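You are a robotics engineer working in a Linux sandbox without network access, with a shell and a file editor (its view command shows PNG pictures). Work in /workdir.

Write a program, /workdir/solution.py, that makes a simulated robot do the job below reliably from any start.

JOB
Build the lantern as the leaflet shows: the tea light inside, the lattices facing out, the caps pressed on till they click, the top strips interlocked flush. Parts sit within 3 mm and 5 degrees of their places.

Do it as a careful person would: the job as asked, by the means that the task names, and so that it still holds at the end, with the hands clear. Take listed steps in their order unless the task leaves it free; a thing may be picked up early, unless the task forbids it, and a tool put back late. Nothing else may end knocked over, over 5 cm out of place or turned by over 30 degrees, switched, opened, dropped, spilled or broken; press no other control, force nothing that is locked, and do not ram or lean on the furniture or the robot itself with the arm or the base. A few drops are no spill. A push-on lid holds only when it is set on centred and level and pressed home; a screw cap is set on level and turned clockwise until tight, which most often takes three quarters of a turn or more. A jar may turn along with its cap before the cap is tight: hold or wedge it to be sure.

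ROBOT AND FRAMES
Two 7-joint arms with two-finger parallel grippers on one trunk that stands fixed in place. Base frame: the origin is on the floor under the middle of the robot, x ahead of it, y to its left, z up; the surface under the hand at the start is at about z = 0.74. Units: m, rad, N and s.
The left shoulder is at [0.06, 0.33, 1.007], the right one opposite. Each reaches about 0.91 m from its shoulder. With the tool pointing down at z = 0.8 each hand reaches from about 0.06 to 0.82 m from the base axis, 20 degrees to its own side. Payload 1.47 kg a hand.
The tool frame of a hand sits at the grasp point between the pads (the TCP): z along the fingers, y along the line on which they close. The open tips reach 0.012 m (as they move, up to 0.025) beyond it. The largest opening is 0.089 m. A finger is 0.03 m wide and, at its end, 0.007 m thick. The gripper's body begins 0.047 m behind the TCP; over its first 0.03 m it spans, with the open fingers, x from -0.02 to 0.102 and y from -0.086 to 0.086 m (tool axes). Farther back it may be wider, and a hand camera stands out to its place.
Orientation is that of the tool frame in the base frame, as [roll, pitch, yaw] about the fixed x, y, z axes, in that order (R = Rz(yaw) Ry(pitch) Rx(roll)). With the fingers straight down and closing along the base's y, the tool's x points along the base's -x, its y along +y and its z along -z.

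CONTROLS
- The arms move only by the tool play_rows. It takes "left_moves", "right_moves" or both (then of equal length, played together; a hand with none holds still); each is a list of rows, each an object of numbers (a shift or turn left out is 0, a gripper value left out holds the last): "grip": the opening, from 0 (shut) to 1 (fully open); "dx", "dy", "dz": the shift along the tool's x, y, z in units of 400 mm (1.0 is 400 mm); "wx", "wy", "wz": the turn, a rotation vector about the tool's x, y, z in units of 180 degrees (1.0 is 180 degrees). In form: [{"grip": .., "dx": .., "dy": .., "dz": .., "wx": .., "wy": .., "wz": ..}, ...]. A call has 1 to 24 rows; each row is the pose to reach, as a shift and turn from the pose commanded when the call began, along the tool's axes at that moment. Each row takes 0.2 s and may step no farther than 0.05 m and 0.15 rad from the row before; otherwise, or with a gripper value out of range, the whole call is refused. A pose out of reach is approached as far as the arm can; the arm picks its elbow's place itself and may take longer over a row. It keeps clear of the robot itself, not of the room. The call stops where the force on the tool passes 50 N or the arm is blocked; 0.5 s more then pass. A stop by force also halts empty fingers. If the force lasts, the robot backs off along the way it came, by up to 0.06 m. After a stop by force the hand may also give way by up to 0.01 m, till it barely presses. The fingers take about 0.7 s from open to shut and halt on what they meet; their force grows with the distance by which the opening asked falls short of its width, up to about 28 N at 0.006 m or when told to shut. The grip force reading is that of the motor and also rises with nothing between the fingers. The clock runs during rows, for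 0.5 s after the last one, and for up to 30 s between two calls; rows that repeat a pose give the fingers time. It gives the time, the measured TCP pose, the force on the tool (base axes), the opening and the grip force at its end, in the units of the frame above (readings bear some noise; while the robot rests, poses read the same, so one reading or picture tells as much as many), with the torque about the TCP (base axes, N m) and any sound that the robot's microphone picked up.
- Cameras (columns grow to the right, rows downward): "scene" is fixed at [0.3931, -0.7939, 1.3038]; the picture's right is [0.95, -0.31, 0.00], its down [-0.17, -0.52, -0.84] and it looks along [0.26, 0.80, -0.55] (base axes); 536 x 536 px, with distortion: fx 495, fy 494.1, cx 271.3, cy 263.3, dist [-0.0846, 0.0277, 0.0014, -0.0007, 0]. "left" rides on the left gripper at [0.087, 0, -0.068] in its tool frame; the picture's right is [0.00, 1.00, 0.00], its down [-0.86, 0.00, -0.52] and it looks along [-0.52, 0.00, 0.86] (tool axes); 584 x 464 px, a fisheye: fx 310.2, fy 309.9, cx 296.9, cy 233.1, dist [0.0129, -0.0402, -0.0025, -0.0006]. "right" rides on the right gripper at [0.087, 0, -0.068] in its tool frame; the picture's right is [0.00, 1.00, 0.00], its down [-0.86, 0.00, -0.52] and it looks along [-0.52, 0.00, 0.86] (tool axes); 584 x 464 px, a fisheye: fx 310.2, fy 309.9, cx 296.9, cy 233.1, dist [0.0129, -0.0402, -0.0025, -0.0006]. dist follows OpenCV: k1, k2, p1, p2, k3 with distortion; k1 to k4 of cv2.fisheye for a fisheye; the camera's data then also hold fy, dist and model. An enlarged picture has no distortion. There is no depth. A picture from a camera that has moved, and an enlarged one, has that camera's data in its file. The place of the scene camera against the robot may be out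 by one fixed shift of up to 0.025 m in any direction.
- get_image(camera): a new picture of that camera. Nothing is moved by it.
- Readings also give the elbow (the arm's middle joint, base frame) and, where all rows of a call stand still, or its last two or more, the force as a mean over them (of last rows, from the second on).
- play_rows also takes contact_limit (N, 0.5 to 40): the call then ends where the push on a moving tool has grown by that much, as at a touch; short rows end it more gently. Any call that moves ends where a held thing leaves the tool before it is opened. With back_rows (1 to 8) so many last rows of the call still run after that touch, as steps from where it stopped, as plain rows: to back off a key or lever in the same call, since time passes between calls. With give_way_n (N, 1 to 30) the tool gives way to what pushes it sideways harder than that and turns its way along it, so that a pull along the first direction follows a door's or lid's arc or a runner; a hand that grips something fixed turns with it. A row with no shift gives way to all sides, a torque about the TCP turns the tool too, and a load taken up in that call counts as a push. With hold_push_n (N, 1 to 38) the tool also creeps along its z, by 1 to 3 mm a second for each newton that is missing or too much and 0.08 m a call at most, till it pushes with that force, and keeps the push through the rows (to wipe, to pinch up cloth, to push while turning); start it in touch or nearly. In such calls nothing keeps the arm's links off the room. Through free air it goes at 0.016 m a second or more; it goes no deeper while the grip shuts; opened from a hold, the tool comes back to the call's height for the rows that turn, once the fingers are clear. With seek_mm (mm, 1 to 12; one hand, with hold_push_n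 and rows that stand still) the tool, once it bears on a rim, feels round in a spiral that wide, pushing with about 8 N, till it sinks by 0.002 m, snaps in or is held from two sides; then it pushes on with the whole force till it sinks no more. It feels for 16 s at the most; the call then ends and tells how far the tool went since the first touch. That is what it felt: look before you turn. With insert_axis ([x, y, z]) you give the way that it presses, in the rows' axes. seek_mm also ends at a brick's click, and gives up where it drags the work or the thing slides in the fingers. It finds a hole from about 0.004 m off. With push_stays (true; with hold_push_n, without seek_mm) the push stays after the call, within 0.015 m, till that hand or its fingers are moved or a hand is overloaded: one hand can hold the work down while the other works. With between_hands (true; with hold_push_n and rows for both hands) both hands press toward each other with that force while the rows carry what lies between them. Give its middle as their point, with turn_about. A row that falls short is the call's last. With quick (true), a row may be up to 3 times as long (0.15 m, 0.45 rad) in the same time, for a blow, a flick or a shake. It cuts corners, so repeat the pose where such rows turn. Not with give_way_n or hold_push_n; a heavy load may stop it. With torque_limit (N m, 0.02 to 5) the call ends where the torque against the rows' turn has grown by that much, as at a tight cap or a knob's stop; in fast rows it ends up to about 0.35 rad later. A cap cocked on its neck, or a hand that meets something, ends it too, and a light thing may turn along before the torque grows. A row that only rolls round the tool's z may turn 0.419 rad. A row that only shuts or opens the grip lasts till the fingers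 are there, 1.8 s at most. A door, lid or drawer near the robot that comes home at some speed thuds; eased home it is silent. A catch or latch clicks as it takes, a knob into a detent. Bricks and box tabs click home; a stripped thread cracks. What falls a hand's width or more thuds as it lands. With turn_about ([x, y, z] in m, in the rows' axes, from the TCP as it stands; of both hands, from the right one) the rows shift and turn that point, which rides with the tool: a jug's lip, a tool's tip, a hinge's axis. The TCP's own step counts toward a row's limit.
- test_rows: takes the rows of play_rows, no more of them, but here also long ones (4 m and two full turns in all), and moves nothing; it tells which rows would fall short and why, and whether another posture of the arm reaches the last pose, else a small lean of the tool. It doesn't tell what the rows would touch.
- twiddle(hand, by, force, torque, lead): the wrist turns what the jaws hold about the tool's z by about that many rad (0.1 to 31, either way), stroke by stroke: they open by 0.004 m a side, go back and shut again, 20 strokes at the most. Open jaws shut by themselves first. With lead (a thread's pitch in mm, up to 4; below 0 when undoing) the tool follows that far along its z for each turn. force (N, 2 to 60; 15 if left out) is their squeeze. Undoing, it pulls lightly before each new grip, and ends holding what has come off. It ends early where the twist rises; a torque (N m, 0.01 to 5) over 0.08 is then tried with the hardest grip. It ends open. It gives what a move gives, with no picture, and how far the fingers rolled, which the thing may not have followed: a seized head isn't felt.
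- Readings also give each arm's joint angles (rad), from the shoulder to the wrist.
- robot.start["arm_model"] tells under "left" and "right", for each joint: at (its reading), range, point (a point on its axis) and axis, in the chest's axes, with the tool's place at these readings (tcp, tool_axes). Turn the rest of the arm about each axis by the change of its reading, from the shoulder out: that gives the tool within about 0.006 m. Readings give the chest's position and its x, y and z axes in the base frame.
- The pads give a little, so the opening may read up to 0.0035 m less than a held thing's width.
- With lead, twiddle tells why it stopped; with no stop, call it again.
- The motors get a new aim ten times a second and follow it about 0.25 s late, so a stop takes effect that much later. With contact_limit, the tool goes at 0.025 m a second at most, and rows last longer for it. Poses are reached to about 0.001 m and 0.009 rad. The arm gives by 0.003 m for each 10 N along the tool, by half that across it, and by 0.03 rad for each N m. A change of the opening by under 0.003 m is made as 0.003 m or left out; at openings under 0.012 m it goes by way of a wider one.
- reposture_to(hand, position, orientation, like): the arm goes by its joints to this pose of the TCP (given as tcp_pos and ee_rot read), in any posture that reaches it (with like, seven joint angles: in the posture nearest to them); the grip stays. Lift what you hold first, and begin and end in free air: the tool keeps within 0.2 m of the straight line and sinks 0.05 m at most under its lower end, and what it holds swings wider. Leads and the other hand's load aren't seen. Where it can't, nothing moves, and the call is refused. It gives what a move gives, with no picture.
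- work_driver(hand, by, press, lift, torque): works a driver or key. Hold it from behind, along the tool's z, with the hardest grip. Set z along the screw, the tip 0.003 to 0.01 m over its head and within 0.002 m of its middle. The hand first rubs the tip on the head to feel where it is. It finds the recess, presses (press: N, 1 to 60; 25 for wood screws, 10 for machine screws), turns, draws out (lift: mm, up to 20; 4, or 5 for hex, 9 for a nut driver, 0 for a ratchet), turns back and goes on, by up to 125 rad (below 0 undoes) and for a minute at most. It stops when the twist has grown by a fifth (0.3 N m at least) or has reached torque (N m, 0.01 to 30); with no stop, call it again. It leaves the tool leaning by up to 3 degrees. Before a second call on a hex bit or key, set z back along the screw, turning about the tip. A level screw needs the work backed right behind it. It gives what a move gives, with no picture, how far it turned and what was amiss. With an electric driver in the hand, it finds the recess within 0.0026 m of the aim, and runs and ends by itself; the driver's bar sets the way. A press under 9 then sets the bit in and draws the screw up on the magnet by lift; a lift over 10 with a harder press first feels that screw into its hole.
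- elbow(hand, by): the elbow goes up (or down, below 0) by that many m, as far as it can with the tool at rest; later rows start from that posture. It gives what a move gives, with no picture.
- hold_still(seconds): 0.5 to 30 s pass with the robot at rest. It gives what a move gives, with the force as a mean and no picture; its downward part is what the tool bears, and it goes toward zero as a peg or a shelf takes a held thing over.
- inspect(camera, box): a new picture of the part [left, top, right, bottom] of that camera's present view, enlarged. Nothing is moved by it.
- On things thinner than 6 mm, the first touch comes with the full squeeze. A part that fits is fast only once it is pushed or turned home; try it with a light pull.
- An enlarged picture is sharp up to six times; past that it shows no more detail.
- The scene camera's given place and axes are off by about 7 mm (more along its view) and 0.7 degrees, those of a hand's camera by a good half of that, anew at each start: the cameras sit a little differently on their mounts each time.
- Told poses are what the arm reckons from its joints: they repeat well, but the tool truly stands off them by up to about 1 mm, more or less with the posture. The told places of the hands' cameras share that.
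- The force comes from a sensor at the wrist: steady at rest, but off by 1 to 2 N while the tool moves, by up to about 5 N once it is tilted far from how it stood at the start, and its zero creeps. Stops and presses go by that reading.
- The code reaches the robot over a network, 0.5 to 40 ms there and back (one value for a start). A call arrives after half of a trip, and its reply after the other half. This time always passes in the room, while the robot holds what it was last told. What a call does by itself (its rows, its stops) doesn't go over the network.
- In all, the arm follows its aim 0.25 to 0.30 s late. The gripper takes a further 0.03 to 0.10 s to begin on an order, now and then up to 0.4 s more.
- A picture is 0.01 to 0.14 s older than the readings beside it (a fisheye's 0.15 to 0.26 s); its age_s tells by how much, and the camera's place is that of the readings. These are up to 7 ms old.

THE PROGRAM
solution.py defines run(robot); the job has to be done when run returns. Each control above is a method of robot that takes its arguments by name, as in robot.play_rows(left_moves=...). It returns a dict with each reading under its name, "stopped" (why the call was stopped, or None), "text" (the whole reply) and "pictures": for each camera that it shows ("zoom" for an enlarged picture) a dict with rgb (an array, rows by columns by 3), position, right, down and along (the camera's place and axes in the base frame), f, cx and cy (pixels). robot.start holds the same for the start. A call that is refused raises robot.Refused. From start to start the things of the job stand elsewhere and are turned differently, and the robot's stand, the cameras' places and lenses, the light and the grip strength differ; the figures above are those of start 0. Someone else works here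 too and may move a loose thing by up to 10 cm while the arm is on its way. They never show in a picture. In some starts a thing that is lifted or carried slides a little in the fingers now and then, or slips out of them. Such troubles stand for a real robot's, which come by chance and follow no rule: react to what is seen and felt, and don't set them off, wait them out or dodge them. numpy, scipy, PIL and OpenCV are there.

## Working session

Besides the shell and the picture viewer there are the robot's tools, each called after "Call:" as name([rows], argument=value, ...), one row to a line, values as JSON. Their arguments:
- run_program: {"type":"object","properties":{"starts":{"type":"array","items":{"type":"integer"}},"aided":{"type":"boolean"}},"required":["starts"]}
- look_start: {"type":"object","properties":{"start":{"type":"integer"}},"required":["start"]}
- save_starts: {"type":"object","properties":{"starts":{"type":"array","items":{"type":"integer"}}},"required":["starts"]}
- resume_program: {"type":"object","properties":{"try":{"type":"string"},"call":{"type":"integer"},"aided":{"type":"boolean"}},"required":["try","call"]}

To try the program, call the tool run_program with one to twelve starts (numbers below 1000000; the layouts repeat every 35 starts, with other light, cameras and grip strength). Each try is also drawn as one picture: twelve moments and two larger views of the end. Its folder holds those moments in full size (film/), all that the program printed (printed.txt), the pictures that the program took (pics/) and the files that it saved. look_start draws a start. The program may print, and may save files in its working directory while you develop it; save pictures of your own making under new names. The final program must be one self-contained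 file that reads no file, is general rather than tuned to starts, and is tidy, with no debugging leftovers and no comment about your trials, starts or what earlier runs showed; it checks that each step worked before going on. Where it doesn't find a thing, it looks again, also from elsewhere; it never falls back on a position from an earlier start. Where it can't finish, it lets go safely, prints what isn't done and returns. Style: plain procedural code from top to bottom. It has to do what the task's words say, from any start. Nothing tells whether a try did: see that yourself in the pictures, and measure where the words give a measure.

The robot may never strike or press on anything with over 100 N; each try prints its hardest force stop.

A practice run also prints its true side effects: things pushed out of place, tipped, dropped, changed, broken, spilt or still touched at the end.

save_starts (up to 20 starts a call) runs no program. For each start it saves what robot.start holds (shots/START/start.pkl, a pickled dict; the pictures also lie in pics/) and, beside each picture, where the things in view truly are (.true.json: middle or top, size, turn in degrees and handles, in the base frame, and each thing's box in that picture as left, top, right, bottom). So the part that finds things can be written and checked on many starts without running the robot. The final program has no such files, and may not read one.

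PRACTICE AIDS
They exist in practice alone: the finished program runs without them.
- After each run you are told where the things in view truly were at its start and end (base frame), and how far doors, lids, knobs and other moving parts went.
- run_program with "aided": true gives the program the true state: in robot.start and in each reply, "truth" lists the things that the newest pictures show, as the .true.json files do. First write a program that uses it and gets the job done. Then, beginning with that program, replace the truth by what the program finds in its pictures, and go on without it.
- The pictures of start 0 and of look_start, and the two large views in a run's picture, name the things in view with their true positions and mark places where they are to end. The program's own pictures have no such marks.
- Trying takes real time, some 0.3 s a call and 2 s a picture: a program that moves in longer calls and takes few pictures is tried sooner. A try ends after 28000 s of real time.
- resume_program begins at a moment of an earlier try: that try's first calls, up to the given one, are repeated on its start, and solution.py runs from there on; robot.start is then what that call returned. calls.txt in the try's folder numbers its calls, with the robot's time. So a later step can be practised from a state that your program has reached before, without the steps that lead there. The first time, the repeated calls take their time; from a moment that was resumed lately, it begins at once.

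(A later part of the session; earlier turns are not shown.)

```bash
cd /workdir && md5sum solution.py tmp/final_036.py && wc -l src/*.py && diff -r tmp/src_v8 src | head -200
```

```text
08984ec414541528fecffa5c8de5cd00  solution.py
08984ec414541528fecffa5c8de5cd00  tmp/final_036.py
    74 src/a_geom.py
   140 src/b_shapes.py
   176 src/c_fit.py
   103 src/d_arm.py
    72 src/e_map.py
   121 src/f_find.py
   182 src/g_move.py
   240 src/h_look.py
   188 src/i_plan.py
   489 src/j_work.py
   365 src/k_lost.py
   269 src/l_right.py
   105 src/z_run.py
  2524 total
diff -r tmp/src_v8/g_move.py src/g_move.py
84c84,89
<     ways = [[goal]] + [[raised(start, z, 0), raised(goal, z, 0), goal] for z in np.arange(lowest + 0.03, 1.15, 0.03)]
---
>     ways = [[goal]]
>     if hand in cell["held"] and start[2, 3] < cell["table"] + 0.1 < goal[2, 3]:  # A part is carried no higher than it has to be.
>         for share, rise in itertools.product((0.75, 0.6, 0.45, 0.3), (0.01, 0.04)):
>             over = between(hand, raised(start, goal[2, 3] + rise, 0), raised(goal, goal[2, 3] + rise, 0), 0.01)
>             ways.append([shifted(start, UP * (0.01 + rise)), over[int(share * len(over))], over[-1], goal])
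>     ways += [[raised(start, z, 0), raised(goal, z, 0), goal] for z in np.arange(lowest + 0.03, 1.15, 0.03)]
diff -r tmp/src_v8/j_work.py src/j_work.py
256c256,257
<     """Poses on the open table for these boxes, the farther from its edge the taller they are; most, and the first, suit both hands."""
---
>     """Poses on the open table for these boxes, the farther from its edge the taller they are.
>     Most of them, and the first, suit both hands and lie well inland."""
261a263
>     reach += 0.1 * ~on_table(spots[:, :3, 3], 0.08)
diff -r tmp/src_v8/k_lost.py src/k_lost.py
196a197,208
> def hole_seen(T, pictures):
>     """From 1 if the pictures show a dark hole where a cap at T has it, to -1 if they show none; 0 if it is turned away."""
>     circle = np.array([(np.cos(angle), np.sin(angle), 0) for angle in np.arange(12) * np.pi / 6]) * MM
>     votes = []
>     for picture in pictures:
>         if dot(unit(picture["camera"][:3, 3] - T[:3, 3]), T[:3, 2]) < -0.4:
>             colours = from_above(picture, picture["rgb"], apply(T, np.array([3 * circle, 7.3 * circle])), 0)
>             hole, rim = np.log(np.median(colours.mean(axis=2), axis=1) + 8)
>             votes.append(np.clip((rim - hole - 0.2) / 0.2, -1, 1))
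>     return np.mean(votes or [0])
> 
> 
210a223
>         match += 0.15 * hole_seen(T, pictures) if kind == "cap" else 0
diff -r tmp/src_v8/l_right.py src/l_right.py
149a150,161
> def rack_under(panel):
>     """The rack on which a fallen panel can be pressed level and slid along, and where to press; or None twice."""
>     offsets = grid((-0.04, 0, -0.054), (0.041, 0.001, 0.055), 0.009).reshape(-1, 3)
>     spots = apply(panel["pose"], middle_of("panel") + offsets[np.argsort(np.linalg.norm(offsets, axis=1))])
>     for rack in cell["fixtures"] if abs(panel["pose"][2, 1]) > np.cos(25 * DEG) else []:
>         beyond = abs(apply(inverse(rack[0]), spots)) - rack[1]
>         over = (beyond[:, :2].max(axis=1) < -0.008) & (beyond[:, 2] > 0)
>         if over.any() and corners([rack])[:, 2].max() < cell["table"] + 0.03:
>             return rack, spots[over][0]
>     return None, None
> 
> 
151,152c163,164
<     """Where the finger tips may press on a part to drag it, with their costs. A propped panel is best taken low, so that
<     its prop stays; a steep one can only be taken by its top."""
---
>     """Where the finger tips may press on a part to drag it, with their costs. A panel that is propped, but not well up on
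>     a rack, is best taken low, so that its prop stays; a steep one can only be taken by its top."""
160a173,174
>     if rack_under(part)[0]:
>         return [(0, rack_under(part)[1])]
194,196c208,211
<         start = tool(hand)
<         for first in range(0, len(way), 6):
<             rows = [shifted(start, shift + UP * (cell["command"][hand] - start)[2, 3]) for shift in way[first:first + 6]]
---
>         start, done, stalls = tool(hand), 0, 0
>         while done < len(way) and stalls < 2:
>             rows = [shifted(start, shift + UP * (cell["command"][hand] - start)[2, 3]) for shift in way[done:done + 6]]
>             reached = done + 6
198c213,214
<                 break
---
>                 reached = 1 + np.argmin(np.linalg.norm(way[:, :2] - (tool(hand) - start)[:2, 3], axis=1))
>             stalls, done = 0 if reached > done + 1 else stalls + 1, max(done, reached)
229c245,246
<     search = slide_search("panel", flat, others[1:], [B for part in movable for B in solid(part)])
---
>     rack = rack_under(panel)[0]
>     search = slide_search("panel", flat, [B for B in others[1:] if B is not rack], [B for part in movable for B in solid(part)])
```

```bash
cd /workdir && cat src/k_lost.py
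```

```text
# ---------------------------------------------------------------- finding a part that has gone astray

COLOUR_LOW, COLOUR_STEP, COLOUR_BINS = np.array([-0.3, -1.0, -2.4]), np.array([0.04, 0.04, 0.2]), (40, 40, 20)
VOXEL = 4 * MM
OTHER_STRIP = {"lower strip": "upper strip", "upper strip": "lower strip"}
STRIP_OVER = pose(UP * 16 * MM, turn((np.pi, 0, 0)))


def sight_lines(picture):
    """The directions in which every second pixel looks."""
    rows, columns = np.indices(picture["rgb"].shape[:2])[:, ::2, ::2]
    offsets = np.dstack([columns - picture["cx"], rows - picture["cy"]])
    angles = np.linspace(0, 1.2, 200)
    radii = pixels(picture, np.c_[np.sin(angles), 0 * angles, np.cos(angles)])[:, 0] - picture["cx"]
    angle = np.interp(np.linalg.norm(offsets, axis=2), radii, angles)
    return np.dstack([unit(offsets) * np.sin(angle)[..., None], np.cos(angle)]) @ picture["camera"][:3, :3].T


def expected_view(picture):
    """What every second pixel should show, by all that is known: its distance, and a mask for each name of a thing."""
    eye, rays = picture["camera"][:3, 3], sight_lines(picture)
    depth = (cell["table"] - eye[2]) / np.minimum(rays[..., 2], -0.01)
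    labels = on_table(eye + depth[..., None] * rays, 0).astype(int)
    things = [(k, [B]) for k, B in enumerate(cell["fixtures"])] + [("hand", placed(np.eye(4), picture["screens"], 0.004))]
    things += [(part["kind"].split()[-1], solid(part)) for part in cell["parts"] if not part.get("lost")]
    names = ["beyond", "table"] + list({name: None for name, _ in things})
    for name, boxes in things:
        for T, half in boxes:
            way = T[:3, 3] - eye
            cone = rays @ way > np.sqrt(way @ way - half @ half) if way @ way > half @ half else np.ones_like(depth, bool)
            hits = ray_hits(eye, rays[cone], T, half)
            labels[cone] = np.where(hits < depth[cone], names.index(name), labels[cone])
            depth[cone] = np.minimum(hits, depth[cone])
    return depth, {name: labels == k for k, name in enumerate(names) if name != "hand"}


def colour_bins(picture):
    bins = np.clip((tints(picture)[::2, ::2, [0, 2, 3]] - COLOUR_LOW) / COLOUR_STEP, 0, np.array(COLOUR_BINS) - 1)
    return np.ravel_multi_index(np.moveaxis(bins.astype(int), -1, 0), COLOUR_BINS)


def learn_colours(pictures):
    """For each name of a thing, how common each colour is on it."""
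    counts = {}
    for picture in pictures:
        bins = colour_bins(picture)
        for name, mask in expected_view(picture)[1].items():
            counts[name] = counts.get(name, 0) + np.bincount(bins[ndimage.binary_erosion(mask)], minlength=np.prod(COLOUR_BINS))
    return {name: ndimage.gaussian_filter(count.reshape(COLOUR_BINS) / max(count.sum(), 1), (0.8, 0.8, 1.6)).ravel()
            for name, count in counts.items()}


def evidence(kind, pictures, points):
    """For points in space, from 1 if all pictures show this kind's colours there in place of the expected ones, to -1.
    The colours of the latest survey are expected too (the racks' emptied holes), if the part is too small to have tinged them."""
    own, latest = cell["colours"][kind.split()[-1]] + 5e-5, cell["latest colours"] if kind in SMALL else {}
    total, count = np.zeros(points.shape[:-1]), np.zeros(points.shape[:-1])
    for picture in pictures:
        (depth, masks), bins = expected_view(picture), colour_bins(picture)
        votes, counted = np.zeros(depth.shape), np.zeros(depth.shape)
        for name, mask in masks.items():
            usual = (cell["colours"][name] + latest.get(name, cell["colours"][name])) / 2
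            vote = np.clip(np.log(own[bins] / (usual[bins] + 2e-5)) / 2.5, -1, 1)
            inner = ndimage.binary_erosion(mask, iterations=2)
            votes += np.where(inner, vote, np.minimum(vote, 0.2)) * mask
            counted += mask * (0.3 if name == "beyond" else 1.0)
        votes *= np.where(votes < 0, 2, 1)
        for slab in (slice(k, k + 10) for k in range(0, len(points), 10)):
            local = apply(inverse(picture["camera"]), points[slab])
            uv = pixels(picture, local)
            shown = inside(picture, uv) & (local[..., 2] > 0.45 * np.linalg.norm(local, axis=-1))
            column, row = np.round(uv[shown] / 2).astype(int).T
            distance = np.linalg.norm(local[shown], axis=1)
            weight = counted[row, column] * (distance < depth[row, column]) * (0.3 / distance) ** 2
            total[slab][shown] += weight * votes[row, column]
            count[slab][shown] += weight
    return np.maximum((total - 0.2) / (count + 0.5), -1)


def grid(low, high, step):
    return np.stack(np.meshgrid(*(np.arange(a, b, step) for a, b in zip(low, high)), indexing="ij"), axis=-1)


def middle_of(kind):
    points = corners(SHAPES[kind]["boxes"])
    return (points.min(axis=0) + points.max(axis=0)) / 2


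def size_of(kind):
    """How far a part reaches from its middle."""
    return np.linalg.norm(corners(SHAPES[kind]["boxes"]) - middle_of(kind), axis=1).max()


def body_points(kind, count=120):
    """Points spread through a part's solid, about its middle."""
    boxes, random = SHAPES[kind]["boxes"], np.random.default_rng(0)
    volumes = np.array([half.prod() for _, half in boxes])
    chosen = random.choice(len(boxes), count, p=volumes / volumes.sum())
    return np.array([apply(boxes[k][0], boxes[k][1] * np.sin(random.uniform(-2, 2, 3))) for k in chosen]) - middle_of(kind)


def likely_spots(part, pictures):
    """The middles of the lumps of this part's colours that nothing accounts for, the likeliest first."""
    ground = map_points(cell["table"])[cell["area"]]
    points = grid(ground.min(axis=0) + UP * 0.003, ground.max(axis=0) + UP * 0.21, 1.5 * VOXEL)
    signs = evidence(part["kind"], pictures, points) * on_table(points, 0)
    labels, count = ndimage.label(signs > 0.25, np.ones((3, 3, 3)))
    index = np.arange(count) + 1
    spots = points[0, 0, 0] + 1.5 * VOXEL * np.reshape(ndimage.center_of_mass(signs, labels, index), (-1, 3))
    worth = np.sqrt(ndimage.sum(signs - 0.2, labels, index)) / (0.3 + np.linalg.norm(spots[:, :2] - part["pose"][:2, 3], axis=1))
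    print("  spots", spots[np.argsort(-worth)[:3]].round(3).tolist(), np.sort(worth)[::-1][:3])
    return spots[np.argsort(-worth)]


def likely_poses(kind, pictures, spot):
    """How well a part can fill what the pictures show near the spot, and the poses that do so: different ones of any
    slant, the best first, and then the best for each way in which it can rest on the table."""
    body, size, random = body_points(kind), size_of(kind), np.random.default_rng(0)
    step = min(VOXEL, size / 10)
    points = grid(spot - 1.5 * size - 0.02, spot + 1.5 * size + 0.02, step)
    signs = np.where(points[..., 2] < cell["table"], -1, evidence(kind, pictures, points))

    def filling(middles, turns):
        at = (middles[:, None] + body @ turns.transpose(0, 2, 1) - points[0, 0, 0]) / step
        return ndimage.map_coordinates(signs, np.moveaxis(at, -1, 0), order=1, cval=-1).mean(axis=1)

    def climb(middles, turns, shifts, swings, counts):
        scores = filling(middles, turns)
        for count, scale in zip(counts, (0.25, 0.15, 0.08, 0.04)):
            best = np.argsort(-scores)[:count]
            middles, turns, scores = middles[best], turns[best], scores[best]
            for _ in range(15):
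                moved = middles + 0.6 * scale * size * random.normal(size=(count, 3)) * shifts
                turned = turn(scale * random.normal(size=(count, 3)) * swings) @ turns
                new = filling(moved, turned)
                better = new > scores
                middles[better], turns[better], scores[better] = moved[better], turned[better], new[better]
        return [(scores[k], pose(middles[k] - turns[k] @ middle_of(kind), turns[k])) for k in np.argsort(-scores)]

    chance = np.maximum(ndimage.gaussian_filter(signs, 1).ravel(), 0) ** 2 + 1e-9
    middles = random.choice(points.reshape(-1, 3), 6000, p=chance / chance.sum())
    turns = Rotation.from_quat(random.normal(size=(6000, 4))).as_matrix()
    slanted, poses = climb(middles, turns, 1, 1, (1500, 600, 400, 300)), []
    top = slanted[0][0]
    for score, T in slanted:
        if score > top - 0.4 * max(top, 0.3) and len(poses) < 40 and all(np.linalg.norm(T[:3, 2] - other[:3, 2]) > 0.35 for other in poses):
            poses.append(T)
    for up in [UP, (1, 0, 0)] + [(0, 1, 0)] * (kind == "panel" or kind.endswith("strip")):
        rest = laid(kind, np.eye(4), np.array(up))
        lying = np.c_[middles[:1000, :2], np.full(1000, apply(rest, middle_of(kind))[2])]
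        poses.append(climb(lying, turn(UP * random.uniform(0, 7, (1000, 1))) @ rest[:3, :3], 1 - UP, UP, (100, 60, 30, 20))[0][1])
    print("  filling", top.round(2), len(poses))
    return top, poses


def poses_on_base(pictures):
    """Poses in which a post may lie on the base, where its colour does not give it away: those whose edges show best."""
    middle, found = apply(the_base()["pose"], UP * 0.022), []
    shifts = grid((-0.072, -0.072, 0), (0.073, 0.073, 0.001), 0.004).reshape(-1, 3) @ the_base()["pose"][:3, :3].T
    for yaw in np.arange(72) * 5 * DEG:
        T = shifted(resting("post", turn(UP * yaw) @ turn((0, np.pi / 2, 0)), middle[:2]), UP * 0.022)
        scores = np.zeros(len(shifts))
        for picture in pictures:
            points, normals, weights = (values[::3] for values in visible_edges(picture, SHAPES["post"], T, []))
            if len(points):
                scores += edge_values(picture, 0, project(picture, apply(T, points) + shifts[:, None]), normals) @ weights / weights.sum()
        found += [(scores[k], shifted(T, shifts[k])) for k in np.argsort(-scores)[:40]]
    poses = []
    for _, T in sorted(found, key=lambda guess: -guess[0]):
        if (len(poses) < 20 and not any(near(T, other, 0.008, 6 * DEG) for other in poses)
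                and gaps([T], SHAPES["post"]["boxes"], obstacles())[0] > -0.004):
            poses.append(T)
    return poses


def turned_over(kind, T):
    """Poses that fill nearly the same room as T."""
    quarters = {"post": [(0, 0, spin) for spin in (0.25, 0.5, 0.75, 1, 2, 3)] + [(2, 0, 0)], "panel": [(0, 1, 0)], "frame": [(2, 0, 0)]}.get(kind, [(2, 0, 0)])
    quarters += [(1, 0, 0), (-1, 0, 0)] * kind.endswith("strip")
    return [T @ pose(middle_of(kind), turn(np.array(quarter) * np.pi / 2)) @ pose(-middle_of(kind)) for quarter in quarters]


def fit_views(part, guess, pictures, search, level_only=False):
    """Fit a part that may lie in any way to several pictures in turn. Returns its pose and mean match."""
    kind, T, matches = part["kind"], guess, []
    swing = np.clip(0.12 / size_of(kind), 2, 8)
    spread = np.array([2, 2, 0.8, 0.15, 0.15, swing] if level_only else [2, 2, 2, swing, swing, 0.01 if kind in ROUND else swing])
    for scale, picture in itertools.product((1, 0.4), pictures):
        pivot = pose(apply(T, middle_of(kind)), None if level_only else T[:3, :3])
        T, match = fit_shape(picture, SHAPES[kind], T, scale * spread, screens_for(picture, part), pivot, search and scale == 1)
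        matches.append(match)
    return T, np.mean(sorted(matches[len(pictures):])[-3:])


def hole_seen(T, pictures):
    """From 1 if the pictures show a dark hole where a cap at T has it, to -1 if they show none; 0 if it is turned away."""
    circle = np.array([(np.cos(angle), np.sin(angle), 0) for angle in np.arange(12) * np.pi / 6]) * MM
    votes = []
    for picture in pictures:
        if dot(unit(picture["camera"][:3, 3] - T[:3, 3]), T[:3, 2]) < -0.4:
            colours = from_above(picture, picture["rgb"], apply(T, np.array([3 * circle, 7.3 * circle])), 0)
            hole, rim = np.log(np.median(colours.mean(axis=2), axis=1) + 8)
            votes.append(np.clip((rim - hole - 0.2) / 0.2, -1, 1))
    return np.mean(votes or [0])


def best_pose(part, guesses, pictures):
    """The pose that matches the pictures best, from among the guesses, their look-alikes and the rests near them; with its
    worth. A pose counts for less if it sinks into things, floats or is another part's, and for more if it lies squarely."""
    kind, others = part["kind"], obstacles(part)
    supports = [B for B in others if not any(B is sheet for sheet in cell["leaflet"])]
    taken = [apply(other["pose"], middle_of(other["kind"])) for other in cell["parts"]
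             if other is not part and not other.get("lost") and other["kind"].split()[-1] == kind.split()[-1]]

    def worth(fit):
        T, match = fit
        sunk = cell["table"] - corners(placed(T, SHAPES[kind]["boxes"]))[:, 2].min()
        afloat = gaps([T], SHAPES[kind]["boxes"], supports)[0]
        buried = -gaps([T], SHAPES[kind]["boxes"], others)[0] * (abs(T[2, 2]) < 0.98)
        twin = any(np.linalg.norm(apply(T, middle_of(kind)) - middle) < min(0.1 * size_of(kind) + 0.002, 0.006) for middle in taken)
        match += 0.15 * hole_seen(T, pictures) if kind == "cap" else 0
        return match - 40 * max(sunk - 0.003, afloat - 0.004, 0.4 * (buried - 0.006), 0) - twin + 0.05 * (settled(kind, T) is not T)

    fits = sorted((fit_views(part, T, pictures, False) for T in guesses), key=worth, reverse=True)
    fits += [fit_views(part, T, pictures, True) for T in [T for T, _ in fits[:3]] + guesses[:3]]
    rests = [nearest_rest(kind, T) for T, _ in sorted(fits, key=worth, reverse=True)[:3]]
    fits += [fit_views(part, T, pictures, True, True) for T in rests + [T for T in guesses[-3:] if settled(kind, T) is not T]]
    best = max(fits, key=worth)
    for _ in range(3):
        before, best = best, max([best] + [fit_views(part, T, pictures, True) for T in turned_over(kind, best[0])], key=worth)
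        if worth(best) < worth(before) + 0.02:
            break
    print("  fits", np.sort([worth(fit) for fit in fits])[::-1][:8], round(worth(best), 2))
    return best[0], worth(best)


def resting(kind, rotation, at=(0, 0)):
    """The pose of a part that rests on the table, turned like that, with its middle over that place."""
    lowest = (corners(SHAPES[kind]["boxes"]) @ rotation[2]).min()
    return pose(np.r_[at - (rotation @ middle_of(kind))[:2], cell["table"] - lowest], rotation)


def laid(kind, T, up):
    """The pose of a part at T that is let down on the table with this direction of its own upward."""
    up = T[:3, :3] @ up
    return resting(kind, turn(unit(np.cross(up, UP)) * np.arccos(np.clip(up[2], -1, 1))) @ T[:3, :3], apply(T, middle_of(kind))[:2])


def nearest_rest(kind, T):
    ups = np.array([UP, unit(T[2, :3] * (1, 1, 0))]) if kind in ROUND else np.r_[np.eye(3), -np.eye(3)]
    return laid(kind, T, ups[np.argmax(ups @ T[2, :3])])


def settled(kind, T):
    """T, made exact if the part lies squarely on the table."""
    exact, points = nearest_rest(kind, T), corners(SHAPES[kind]["boxes"])
    return exact if np.linalg.norm(apply(exact, points) - apply(T, points), axis=1).max() < 2.7 * MM else T


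def head_up(kind, T):
    """A panel is alike at both ends: of its two poses, the one that has the top end higher."""
    return T @ pose(2 * middle_of(kind), turn((0, np.pi, 0))) if kind == "panel" and T[2, 2] < 0 else T


def upright(part):
    return part["pose"][2, 2] > np.cos(0.3 * DEG)


def study(part, guess, surveyed=()):
    """Look from all sides at where the part may be. Returns the worth of its likeliest pose there, that pose and the pictures."""
    kind, spot, close = part["kind"], apply(guess, middle_of(part["kind"])), []
    part.update(lost=False, pose=guess)
    for way in np.arange(4) * np.pi / 2 + cell["surveys"]:
        try:
            hand = view_from(spot, 0.2 + 0.6 * size_of(kind), (0.6 * np.cos(way), 0.6 * np.sin(way), -1))
            close.append(look(hand, corners([(pose(spot), np.array([1, 1, 0.3]) * (size_of(kind) + 0.035))])))
        except Trouble as trouble:
            print("Trouble:", trouble)
    part["lost"] = True
    if len(close) < 2:
        return 0.0, part["pose"], close
    guesses = [guess] + likely_poses(kind, close + list(surveyed), spot)[1]
    if kind == "post" and np.linalg.norm(spot - the_base()["pose"][:3, 3]) < 0.14:
        guesses[2:2] = poses_on_base(close)
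    T, worth = best_pose(part, guesses, close)
    for picture in close:
        trace(picture, SHAPES[kind], screens_for(picture, part), T, T, worth, None)
    return worth, T, close


def adopt(part, worth, T, close, surveyed=()):
    """Take it that the part lies as study() has found, if that is sure enough; and tell its sides apart."""
    if worth < 0.72:
        return
    kind, T = part["kind"], head_up(part["kind"], T)
    if kind.endswith("strip") and T[2, 2] < -0.5:
        part["kind"], T = OTHER_STRIP[kind], T @ STRIP_OVER
    part.pop("notches", None)
    part.update(lost=False, pose=settled(kind, T))
    if kind == "post":
        tell_grooves(part, close)
    if kind == "panel":
        tell_lattice(part, close + showing(part, surveyed))
    print("found", part["kind"], round(worth, 2), apply(part["pose"], middle_of(kind)).round(4).tolist(), part["pose"][2, :3], part["pose"] is T)


def examine(part):
    """Find how a part lies that has been moved; it counts as lost if it is not about where it should be."""
    adopt(part, *study(part, part["pose"]))


def ground_cells(boxes, margin):
    """The map's cells under the boxes."""
    cells = np.zeros(MAP_SIZE, np.uint8)
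    for B in boxes:
        at = np.round((corners(placed(np.eye(4), [B], margin))[:, :2] - MAP_CORNER) / MAP_STEP).astype(np.int32)
        cv2.fillConvexPoly(cells, cv2.convexHull(at[:, ::-1].copy()), 1)
    return cells > 0


def find_lantern(pictures):
    """Find the base anew by its footprint."""
    base, occupied = the_base(), occupancy(pictures, cell["table"] + 7 * MM) * cell["area"]
    loose = [B for part in cell["parts"] if not part.get("lost") and "seat" not in part for B in solid(part)]
    occupied[ground_cells(cell["fixtures"] + loose, 4 * MM) & (occupied > -0.5)] = 0
    T = take_footprint(occupied, "base", 0.55)
    if T is None:
        raise Trouble("the base is not to be found")
    turned = yaw_of(inverse(base["pose"]) @ T)
    move_lantern(T @ level(0, 0, 0, wrap(turned, np.pi / 2) - turned))
    base["lost"] = False


def find_part(part, pictures):
    """Look closely at the places where the survey's pictures show something like the part, and at the base for a post."""
    kind, last_known, best = part["kind"], part["pose"], (0.0, part["pose"], [])
    fillings = [likely_poses(kind, pictures, spot) for spot in likely_spots(part, pictures)[:4]]
    guesses = [fillings[k][1][0] for k in np.argsort([0.2 * rank - filling for rank, (filling, _) in enumerate(fillings)])]
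    if kind == "post":
        guesses.insert(1, shifted(resting(kind, turn((0, np.pi / 2, 0)), the_base()["pose"][:2, 3]), UP * 0.022))
    for guess in guesses:
        best = max(best, study(part, guess, pictures), key=lambda finding: finding[0])
        if best[0] > 0.9:
            break
    adopt(part, *best, pictures)
    if part["lost"]:
        part["pose"] = last_known
        raise Trouble("the %s is not to be found" % kind)


def find_again():
    """Survey the table anew for the parts that are not where they were."""
    pictures = survey()
    for part in cell["parts"]:
        points = apply(part["pose"], body_points(part["kind"]) + middle_of(part["kind"]))[None]
        bare = np.array([from_above(picture, tints(picture)[..., 1], points, -1)[0] for picture in pictures]) > 0.03
        if "seat" not in part and (bare.sum(axis=0) >= 2).mean() > 0.4:
            part["lost"] = True
    if the_base().get("lost"):
        find_lantern(pictures)
    cell["latest colours"] = learn_colours(pictures)
    for part in [part for part in cell["parts"] if part.get("lost")]:
        find_part(part, pictures)
```

```bash
cd /workdir && cat src/l_right.py; cat tmp/x_resume.py tmp/x_one.py; cat tmp/t13.py
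```

```text
# ---------------------------------------------------------------- putting a fallen part right

SLIDE_CELLS = 2


def other_rests(kind):
    """The sides, other than its foot, from which a fallen part can be stood up."""
    if kind.endswith("strip"):
        return [turn((0, angle, 0)) for angle in (np.pi / 2, -np.pi / 2)]
    count = 8 if kind in ROUND else 4
    rests = [turn((np.pi / 2, 0, 0)) @ turn(UP * 2 * np.pi * k / count) for k in range(count)]
    return rests[1::2] if kind == "panel" else rests


def holds(part):
    """The grasps for which the fingers have room where the part lies; more room costs less."""
    choices = any_grasps(part["kind"])
    picks = part["pose"] @ np.array([grasp["closing"] for grasp in choices])
    others, found = obstacles(part), []
    for k in np.flatnonzero(workable(picks, choices[0]["thickness"])):
        clear = gaps([picks[k], backed_off(picks[k])], gripper_boxes(choices[k]["width"]), others[1:]).min()
        if clear > 1.5 * MM:
            found.append(dict(choices[k], cost=choices[k]["cost"] + 60 * max(0.005 - clear, 0)))
    return found


def stand_up(part, others, choices=None, hands=HANDS):
    """A plan for standing the part up where it is, or None."""
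    kind = part["kind"]
    targets = [resting(kind, turn(UP * yaw) @ rest, part["pose"][:2, 3]) for rest in standing(kind) for yaw in yaws_for(kind, rest)[:4]]
    return plan(part, targets, HOVER, others, choices or any_grasps(kind), hands)


def plan_righting(part):
    """How to put a part down so that it can be taken to its place, or else stood up, from there; or None."""
    kind = part["kind"]
    chosen = plan_aside(part, standing(kind), onward=plan_fit) if upright(part) else None
    choices = [] if chosen else holds(part)
    if choices:
        chosen = plan_aside(part, standing(kind), onward=plan_fit, choices=choices)
    if choices and not chosen and not near_rest(part, other_rests(kind)):
        chosen = plan_aside(part, other_rests(kind), onward=stand_up, choices=choices)
    return chosen


def near_rest(part, rests):
    """Whether the part lies in one of the rests, and could be stood up from there."""
    return max(rest[2] @ part["pose"][2, :3] for rest in rests) > 0.9 and stand_up(part, obstacles(part)) is not None


# A panel does not stand safely by itself. So it is stood on the table between fingers that are open just this far,
# and these slide along its faces to its top.
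CAGE = 0.0125


def facing(choices, side):
    """Those grasps of a panel that have the tool's y (1), or its opposite (-1), towards the paper."""
    return [grasp for grasp in choices if grasp["pose"][1, 1] * side > 0]


def top_grasps(side):
    return [grasp for grasp in facing(grasps("panel"), side) if grasp["closing"] is grasp["pose"]]


def useful_sides(panel):
    """The hands and sides with which a panel gets into a free place."""
    return [(hand, side) for hand, side in itertools.product(HANDS, (1, -1))
            if any(plan_fit(dict(panel, pose=T), obstacles(panel), top_grasps(side), [hand]) for T in free_seats("panel"))]


def cage_way(T, start, grasp):
    """The tool's poses from the start, round the corner of the panel at T, to the grasp."""
    pads = pose(UP * 0.016)
    first, last = inverse(T) @ start @ pads, grasp["pose"] @ pads
    corner = np.array([np.clip(1.3 * first[0, 3], -0.048, 0.048), 0, 0.12])
    swing = to_vector(last @ inverse(first))[3:]
    return np.array([T @ pose((1 - f) ** 2 * first[:3, 3] + 2 * f * (1 - f) * corner + f ** 2 * last[:3, 3],
                              turn(f * swing) @ first[:3, :3]) @ inverse(pads) for f in np.arange(1, 23) / 22])


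def plan_regrip(panel):
    """How to stand a fallen panel up and take it on from there in the same hand, or None."""
    def onward(stood, others):
        then = plan_fit(stood, others, top_grasps(side), [hand])
        if then:
            way = cage_way(stood["pose"], stood["tool"], then["grasp"])
            if ease(hand, way).min() > 0 and room(hand, way, CAGE, others + solid(stood)).min() > 1.5 * MM:
                return then
        return None

    choices = holds(panel)
    for hand, side in useful_sides(panel) if choices else []:
        chosen = facing(choices, side) and plan_aside(panel, standing("panel"), (), onward, facing(choices, side), [hand])
        if chosen:
            return chosen
    return None


def fit_by_regrip(panel, chosen):
    """Take a fallen panel to its place as plan_regrip() has chosen."""
    hand, grasp = chosen["hand"], chosen["then"]["grasp"]
    print("regrip", hand, round(chosen["grasp"]["cost"], 2), panel["pose"][:2, 3], chosen["spot"][:2, 3], chosen["spot"][2, :3])
    if pick(hand, panel, chosen["grasp"]):
        set_down(hand, chosen["spot"])
        set_opening(hand, CAGE)
        if play(hand, cage_way(panel["pose"], cell["command"][hand], grasp), contact_limit=8):
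            let_go(hand)
            panel["lost"] = True
            raise Trouble("the fingers do not slide along the panel")
        take_up(hand, panel, grasp)
        fit_held(hand, chosen["then"]["target"])


def slide_cell(kind, T):
    """The cell of the search below that stands for the pose T."""
    return tuple(map_cells(apply(T, middle_of(kind))) // SLIDE_CELLS)


def slide_search(kind, start, firm, movable=()):
    """The cheapest ways for sliding a part from the start to every place, keeping off the firm boxes and, where that is
    no great detour, off the movable ones. Returns each cell's cost (as a length) and the cell before it."""
    tall = [B for B in firm if corners([B])[:, 2].max() > cell["table"] + 0.03]
    burden = 1.0 * ground_cells(firm, 0) + 3.0 * ground_cells(tall, 0) + 0.02 * ground_cells(movable, 0.002)
    burden += 0.01 * ground_cells(firm, 0.008) + 0.002 * ground_cells(tall, 0.03) + 0.002 * ~cell["area"]
    reach = 55
    there = shifted(start, np.r_[MAP_CORNER + reach * MAP_STEP, 0] - apply(start, middle_of(kind)))
    footprint = ground_cells(placed(there, SHAPES[kind]["boxes"]), -0.001)[:2 * reach + 1, :2 * reach + 1]
    prices = 1 + 0.5 * cv2.filter2D(burden, -1, footprint.astype(float)) + 5000 * (cell["inland"] == 0)
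    prices = SLIDE_CELLS * MAP_STEP * prices[::SLIDE_CELLS, ::SLIDE_CELLS]
    cells, steps = np.arange(prices.size).reshape(prices.shape), [(1, 0), (0, 1), (1, 1), (1, -1)]
    ends = np.array([np.roll(cells, step, (0, 1)).ravel() for step in steps])
    lengths = np.linalg.norm(steps, axis=1)[:, None] * (prices.ravel() + prices.ravel()[ends]) / 2
    graph = sparse.csr_matrix((lengths.ravel(), (np.tile(cells.ravel(), len(steps)), ends.ravel())))
    costs, before = csgraph.dijkstra(graph, False, cells[slide_cell(kind, start)], return_predecessors=True)
    return costs.reshape(prices.shape), before


def slide_way(kind, start, goal, costs, before):
    """The shifts, in small steps, that take a part from the start to the goal."""
    chain = [np.ravel_multi_index(slide_cell(kind, goal), costs.shape)]
    while before[chain[-1]] >= 0:
        chain.append(before[chain[-1]])
    stops = np.transpose(np.unravel_index(chain[::-1], costs.shape)) * SLIDE_CELLS * MAP_STEP
    stops = np.array([(0, 0), *ndimage.gaussian_filter1d(stops - stops[0], 2, axis=0, mode="nearest")[2:-2:2], (goal - start)[:2, 3]])
    return np.c_[stops, np.zeros(len(stops))]


def rack_under(panel):
    """The rack on which a fallen panel can be pressed level and slid along, and where to press; or None twice."""
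    offsets = grid((-0.04, 0, -0.054), (0.041, 0.001, 0.055), 0.009).reshape(-1, 3)
    spots = apply(panel["pose"], middle_of("panel") + offsets[np.argsort(np.linalg.norm(offsets, axis=1))])
    for rack in cell["fixtures"] if abs(panel["pose"][2, 1]) > np.cos(25 * DEG) else []:
        beyond = abs(apply(inverse(rack[0]), spots)) - rack[1]
        over = (beyond[:, :2].max(axis=1) < -0.008) & (beyond[:, 2] > 0)
        if over.any() and corners([rack])[:, 2].max() < cell["table"] + 0.03:
            return rack, spots[over][0]
    return None, None


def press_spots(part):
    """Where the finger tips may press on a part to drag it, with their costs. A panel that is propped, but not well up on
    a rack, is best taken low, so that its prop stays; a steep one can only be taken by its top."""
    kind, T = part["kind"], part["pose"]
    if kind == "frame":
        return [(0, apply(T, point * MM)) for point, _, _ in grip_spots(kind)]
    middle = apply(T, middle_of(kind))
    if kind == "post" or kind.endswith("strip"):
        return [(2 * abs(along), middle + along * T[:3, 2 * (kind == "post")]) for along in (0, -0.025, 0.025, -0.05, 0.05)]
    if kind != "panel" or abs(T[2, 1]) > np.cos(2 * DEG):
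        return [(0, middle)]
    if rack_under(part)[0]:
        return [(0, rack_under(part)[1])]
    downhill = unit(T[:3, 1] * T[2, 1] - UP)
    if abs(T[2, 1]) < np.cos(25 * DEG):
        return [(0, apply(T, 0.95 * np.sign(T[2, :3]) * (abs(T[2, :3]) > 0.2) * (0.0485, 0, 0.062) + middle_of(kind)))]
    return [(0.2, middle), (0, middle + 0.025 * downhill)]


def top_of(part, spot):
    """The part's highest point round a spot, or None if it is not there."""
    eyes = spot + [(x, y, 0.2) for x in (-0.005, 0, 0.005) for y in (-0.005, 0, 0.005)]
    drop = min(ray_hits(eyes, -UP, *B).min() for B in solid(part))
    return spot + UP * (0.2 - drop) if np.isfinite(drop) else None


def plan_drag(part, way):
    """The longest stretch of the way along which a hand can drag the part: that stretch, the hand and its poses; or None."""
    tops = [(cost, top_of(part, spot)) for cost, spot in press_spots(part)]
    for count in (60, 36, 24, 14, 8, 4):
        options = [(cost + lean, np.array([shifted(tips_on(top, yaw, lean), shift) for shift in way[:count]]))
                   for cost, top in tops if top is not None and on_table(top + way[:count], 0).all()
                   for lean in (0.0, 0.3, 0.6) for yaw in np.arange(12) * np.pi / 6]
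        found = first_workable(options, 0, obstacles(part)[1:])
        if found:
            return (way[:count], *found)
    return None


def drag(part, way, hand, poses):
    """Press the finger tips on the part and take it along the way; then see where it and those that it touched are."""
    print("drag", part["kind"], hand, len(way), apply(part["pose"], middle_of(part["kind"]))[:2].round(3).tolist(), way[-1].round(3).tolist(), poses[0][2, 2])
    touched = [other for other in cell["parts"] if other is not part and other["kind"] in SMALL + ("frame",) and "seat" not in other
               and gaps([shifted(part["pose"], shift) for shift in way], SHAPES[part["kind"]]["boxes"], solid(other)).min() < 0.003]
    travel(hand, shifted(poses[0], UP * 0.03), 0)
    if feel(hand, -UP * 0.04, 3, 0.003):
        start, done, stalls = tool(hand), 0, 0
        while done < len(way) and stalls < 2:
            rows = [shifted(start, shift + UP * (cell["command"][hand] - start)[2, 3]) for shift in way[done:done + 6]]
            reached = done + 6
            if play(hand, rows, hold_push_n=8, contact_limit=15):
                reached = 1 + np.argmin(np.linalg.norm(way[:, :2] - (tool(hand) - start)[:2, 3], axis=1))
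            stalls, done = 0 if reached > done + 1 else stalls + 1, max(done, reached)
        part["pose"] = shifted(part["pose"], (tool(hand) - start)[:3, 3] * (1, 1, 0))
    nudge(hand, pose(UP * BACK_OFF))
    for moved in [part] + touched:
        examine(moved)


def drag_clear(part):
    """Drag the part to where it has more room. Returns whether there was a way to."""
    kind, start, others = part["kind"], part["pose"], obstacles(part)[1:]
    search = slide_search(kind, start, others)
    lying = shifted(start, -np.r_[apply(start, middle_of(kind))[:2], corners(solid(part))[:, 2].min()])
    for margin in (0.026, 0.008):
        goals = free_spots(placed(lying, SHAPES[kind]["boxes"]), [0], others, margin) @ lying
        costs = [search[0][slide_cell(kind, goal)] + 0.1 * k / len(goals) for k, goal in enumerate(goals)]
        for k in [k for k in np.argsort(costs) if np.linalg.norm((goals[k] - start)[:2, 3]) > 0.025][:5]:
            found = plan_drag(part, slide_way(kind, start, goals[k], *search))
            if found:
                drag(part, *found)
                return True
    return False


def drag_to_edge(panel):
    """Do one move towards sliding a fallen panel part way over the table's edge, where it can be taken by its faces:
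    clear its way, or drag it. Returns whether there was one."""
    flat, boxes = laid("panel", panel["pose"], np.array([0, np.copysign(1, panel["pose"][2, 1]), 0])), SHAPES["panel"]["boxes"]
    propped = panel["pose"][2, 3] + panel["pose"][2, :3] @ middle_of("panel") > cell["table"] + 0.006
    movable = [part for part in cell["parts"] if part["kind"] in SMALL + ("frame",) and "seat" not in part
               and (not propped or gaps([flat], boxes, solid(part))[0] > 0)]
    others, middle, tries = obstacles(panel, *movable), apply(flat, middle_of("panel")), 0
    rack = rack_under(panel)[0]
    search = slide_search("panel", flat, [B for B in others[1:] if B is not rack], [B for part in movable for B in solid(part)])
    rim = map_points(middle[2])[(cell["inland"] > 0.003) & (cell["inland"] < 0.005) & (np.indices(MAP_SIZE).sum(axis=0) % 10 == 0)]
    goals = [shifted(flat, point - middle) for point in rim if point[0] < 0.7 and np.linalg.norm(point - middle) > 0.012]
    sides = useful_sides(panel) or list(itertools.product(HANDS, (1, -1)))
    for goal in sorted(goals, key=lambda goal: search[0][slide_cell("panel", goal)]):
        if gaps([goal], boxes, others[1:])[0] < 0.004 or not any(
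                stand_up(dict(panel, pose=goal), others, facing(any_grasps("panel"), side), [hand]) for hand, side in sides):
            continue
        way = slide_way("panel", flat, goal, *search)
        needed = [B for shift in [*way[::3], way[-1]] for B in placed(shifted(flat, shift), boxes)]
        blocking = [part for part in movable if gaps([np.eye(4)], solid(part), needed)[0] < 0.002]
        if blocking:
            chosen = plan_aside(blocking[0], standing(blocking[0]["kind"]), placed(np.eye(4), needed, 0.015))
            if chosen:
                set_aside(blocking[0], chosen)
                return True
        found = plan_drag(panel, way)
        if found:
            drag(panel, *found)
            return True
        tries += 1
        if tries == 12:
            break
    return drag_clear(panel)

def restore(robot, run, k=-1):
    import glob
    f = sorted(glob.glob("/workdir/runs/%s/snap_*.pkl" % run))[k] if k < 0 else "/workdir/runs/%s/snap_%04d.pkl" % (run, k)
    cell.update(pickle.load(open(f, "rb")))
    cell.update(robot=robot, reading=robot.start); cell.setdefault("backdrop", cell.get("colours")); note_table(cell["area"]); cell["leaflet"] = [B for B in cell["fixtures"] if abs(B[1][1] - 0.212) < 1e-6]; cell.setdefault("missed", {h: [] for h in HANDS})
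    r = call("hold_still", seconds=0.5)
    for h in HANDS: cell["command"][h] = tool(h)
def say(*a): print("!", *a)
def F(h): return np.array(cell["reading"][h + "_contact_force"])
def true(name, near_xy, camera="scene"):
    r = call("get_image", camera=camera)
    c = [t for t in r["truth"] if name in t["name"]]
    t = min(c, key=lambda t: np.linalg.norm(np.array(t["centre"][:2]) - near_xy)); say(t["centre"], t["yaw"], t["tilt"], t["foot_top_z"]); return t

def recover_one(robot, run, k, kind="panel", steps=8):
    restore(robot, run, k)
    P = [p for p in cell["parts"] if p.get("lost") is False and "seat" not in p and p["kind"] == kind][0]
    def step():
        advance(P) or (drag_to_edge(P) if kind == "panel" else drag_clear(P))
    try:
        for _ in range(steps):
            if "seat" not in P: attempt(step)
    except Trouble as t: say(t)
    say("seated" if "seat" in P else "not seated")
_set_opening = set_opening
def set_opening(hand, width):
    slanted = width == CAGE or abs(opening(hand) - CAGE) < 0.002
    if slanted: call("get_image", camera=hand)
    _set_opening(hand, width)
    if slanted: call("get_image", camera=hand); call("get_image", camera="scene")
exec(open('tmp/dev.py').read())
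import glob,sys
def snapcell(run,k=-1):
    f=sorted(glob.glob(f'runs/{run}/snap_*.pkl'))[k]; cell.pop('backdrop',0); cell.pop('latest colours',0); cell.update(pickle.load(open(f,'rb'))); cell.setdefault('latest colours',cell.get('backdrop',cell.get('colours'))); cell['leaflet']=[B for B in cell['fixtures'] if abs(B[1][1]-0.212)<1e-6]; cell.setdefault('missed',{h:[] for h in HANDS}); 'area' in cell and note_table(cell['area'])
    L=pickle.load(open(f'runs/{run}/log.pkl','rb')) if os.path.exists(f'runs/{run}/log.pkl') else pickle.load(open('runs/029_start48/log.pkl','rb')); n=int(f[-8:-4]); cell['reading']=[q for _,_,q in L[:n] if 'left_tcp_pos' in q][-1]; return L
def show():
    for p in cell['parts']:
        if 'seat' not in p: print(p['kind'],p['pose'][:3,3].round(3),round(yaw_of(p['pose'])/DEG),p.get('lost',''))
def survey_of(run,first=True):
    """survey pictures of a run with the cameras fixed as in its first snapshot"""
    snapcell(run,1); fs=[f for f in sorted(glob.glob(f'runs/{run}/pics/*.png')) if f.endswith(('left.png','right.png')) and not os.path.basename(f).startswith('000')]
    fs=fs[:16] if first else fs[-16:]
    return [load(f,cell['camera_fix']['left' if 'left' in os.path.basename(f) else 'right']) for f in fs]
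def topview(extra=(),S=900):
    im=np.zeros((int(0.8*S),int(1.3*S),3),np.uint8)
    def px(p): return np.round(np.c_[(0.75-p[:,1])*S,(1.0-p[:,0])*S]).astype(np.int32)
    g=map_points(0)[cell['area']][:,:2]; cv2.fillConvexPoly(im,cv2.convexHull(px(g)),(40,70,50))
    def draw(B,c): cv2.polylines(im,[cv2.convexHull(px(corners([B])))],True,c,1,cv2.LINE_AA)
    for B in cell['fixtures']: draw(B,(200,200,200))
    for p in cell['parts']:
        for B in solid(p): draw(B,(255,160,60) if 'seat' not in p else (120,160,255))
    for B,c in extra: draw(B,c)
    return im
```

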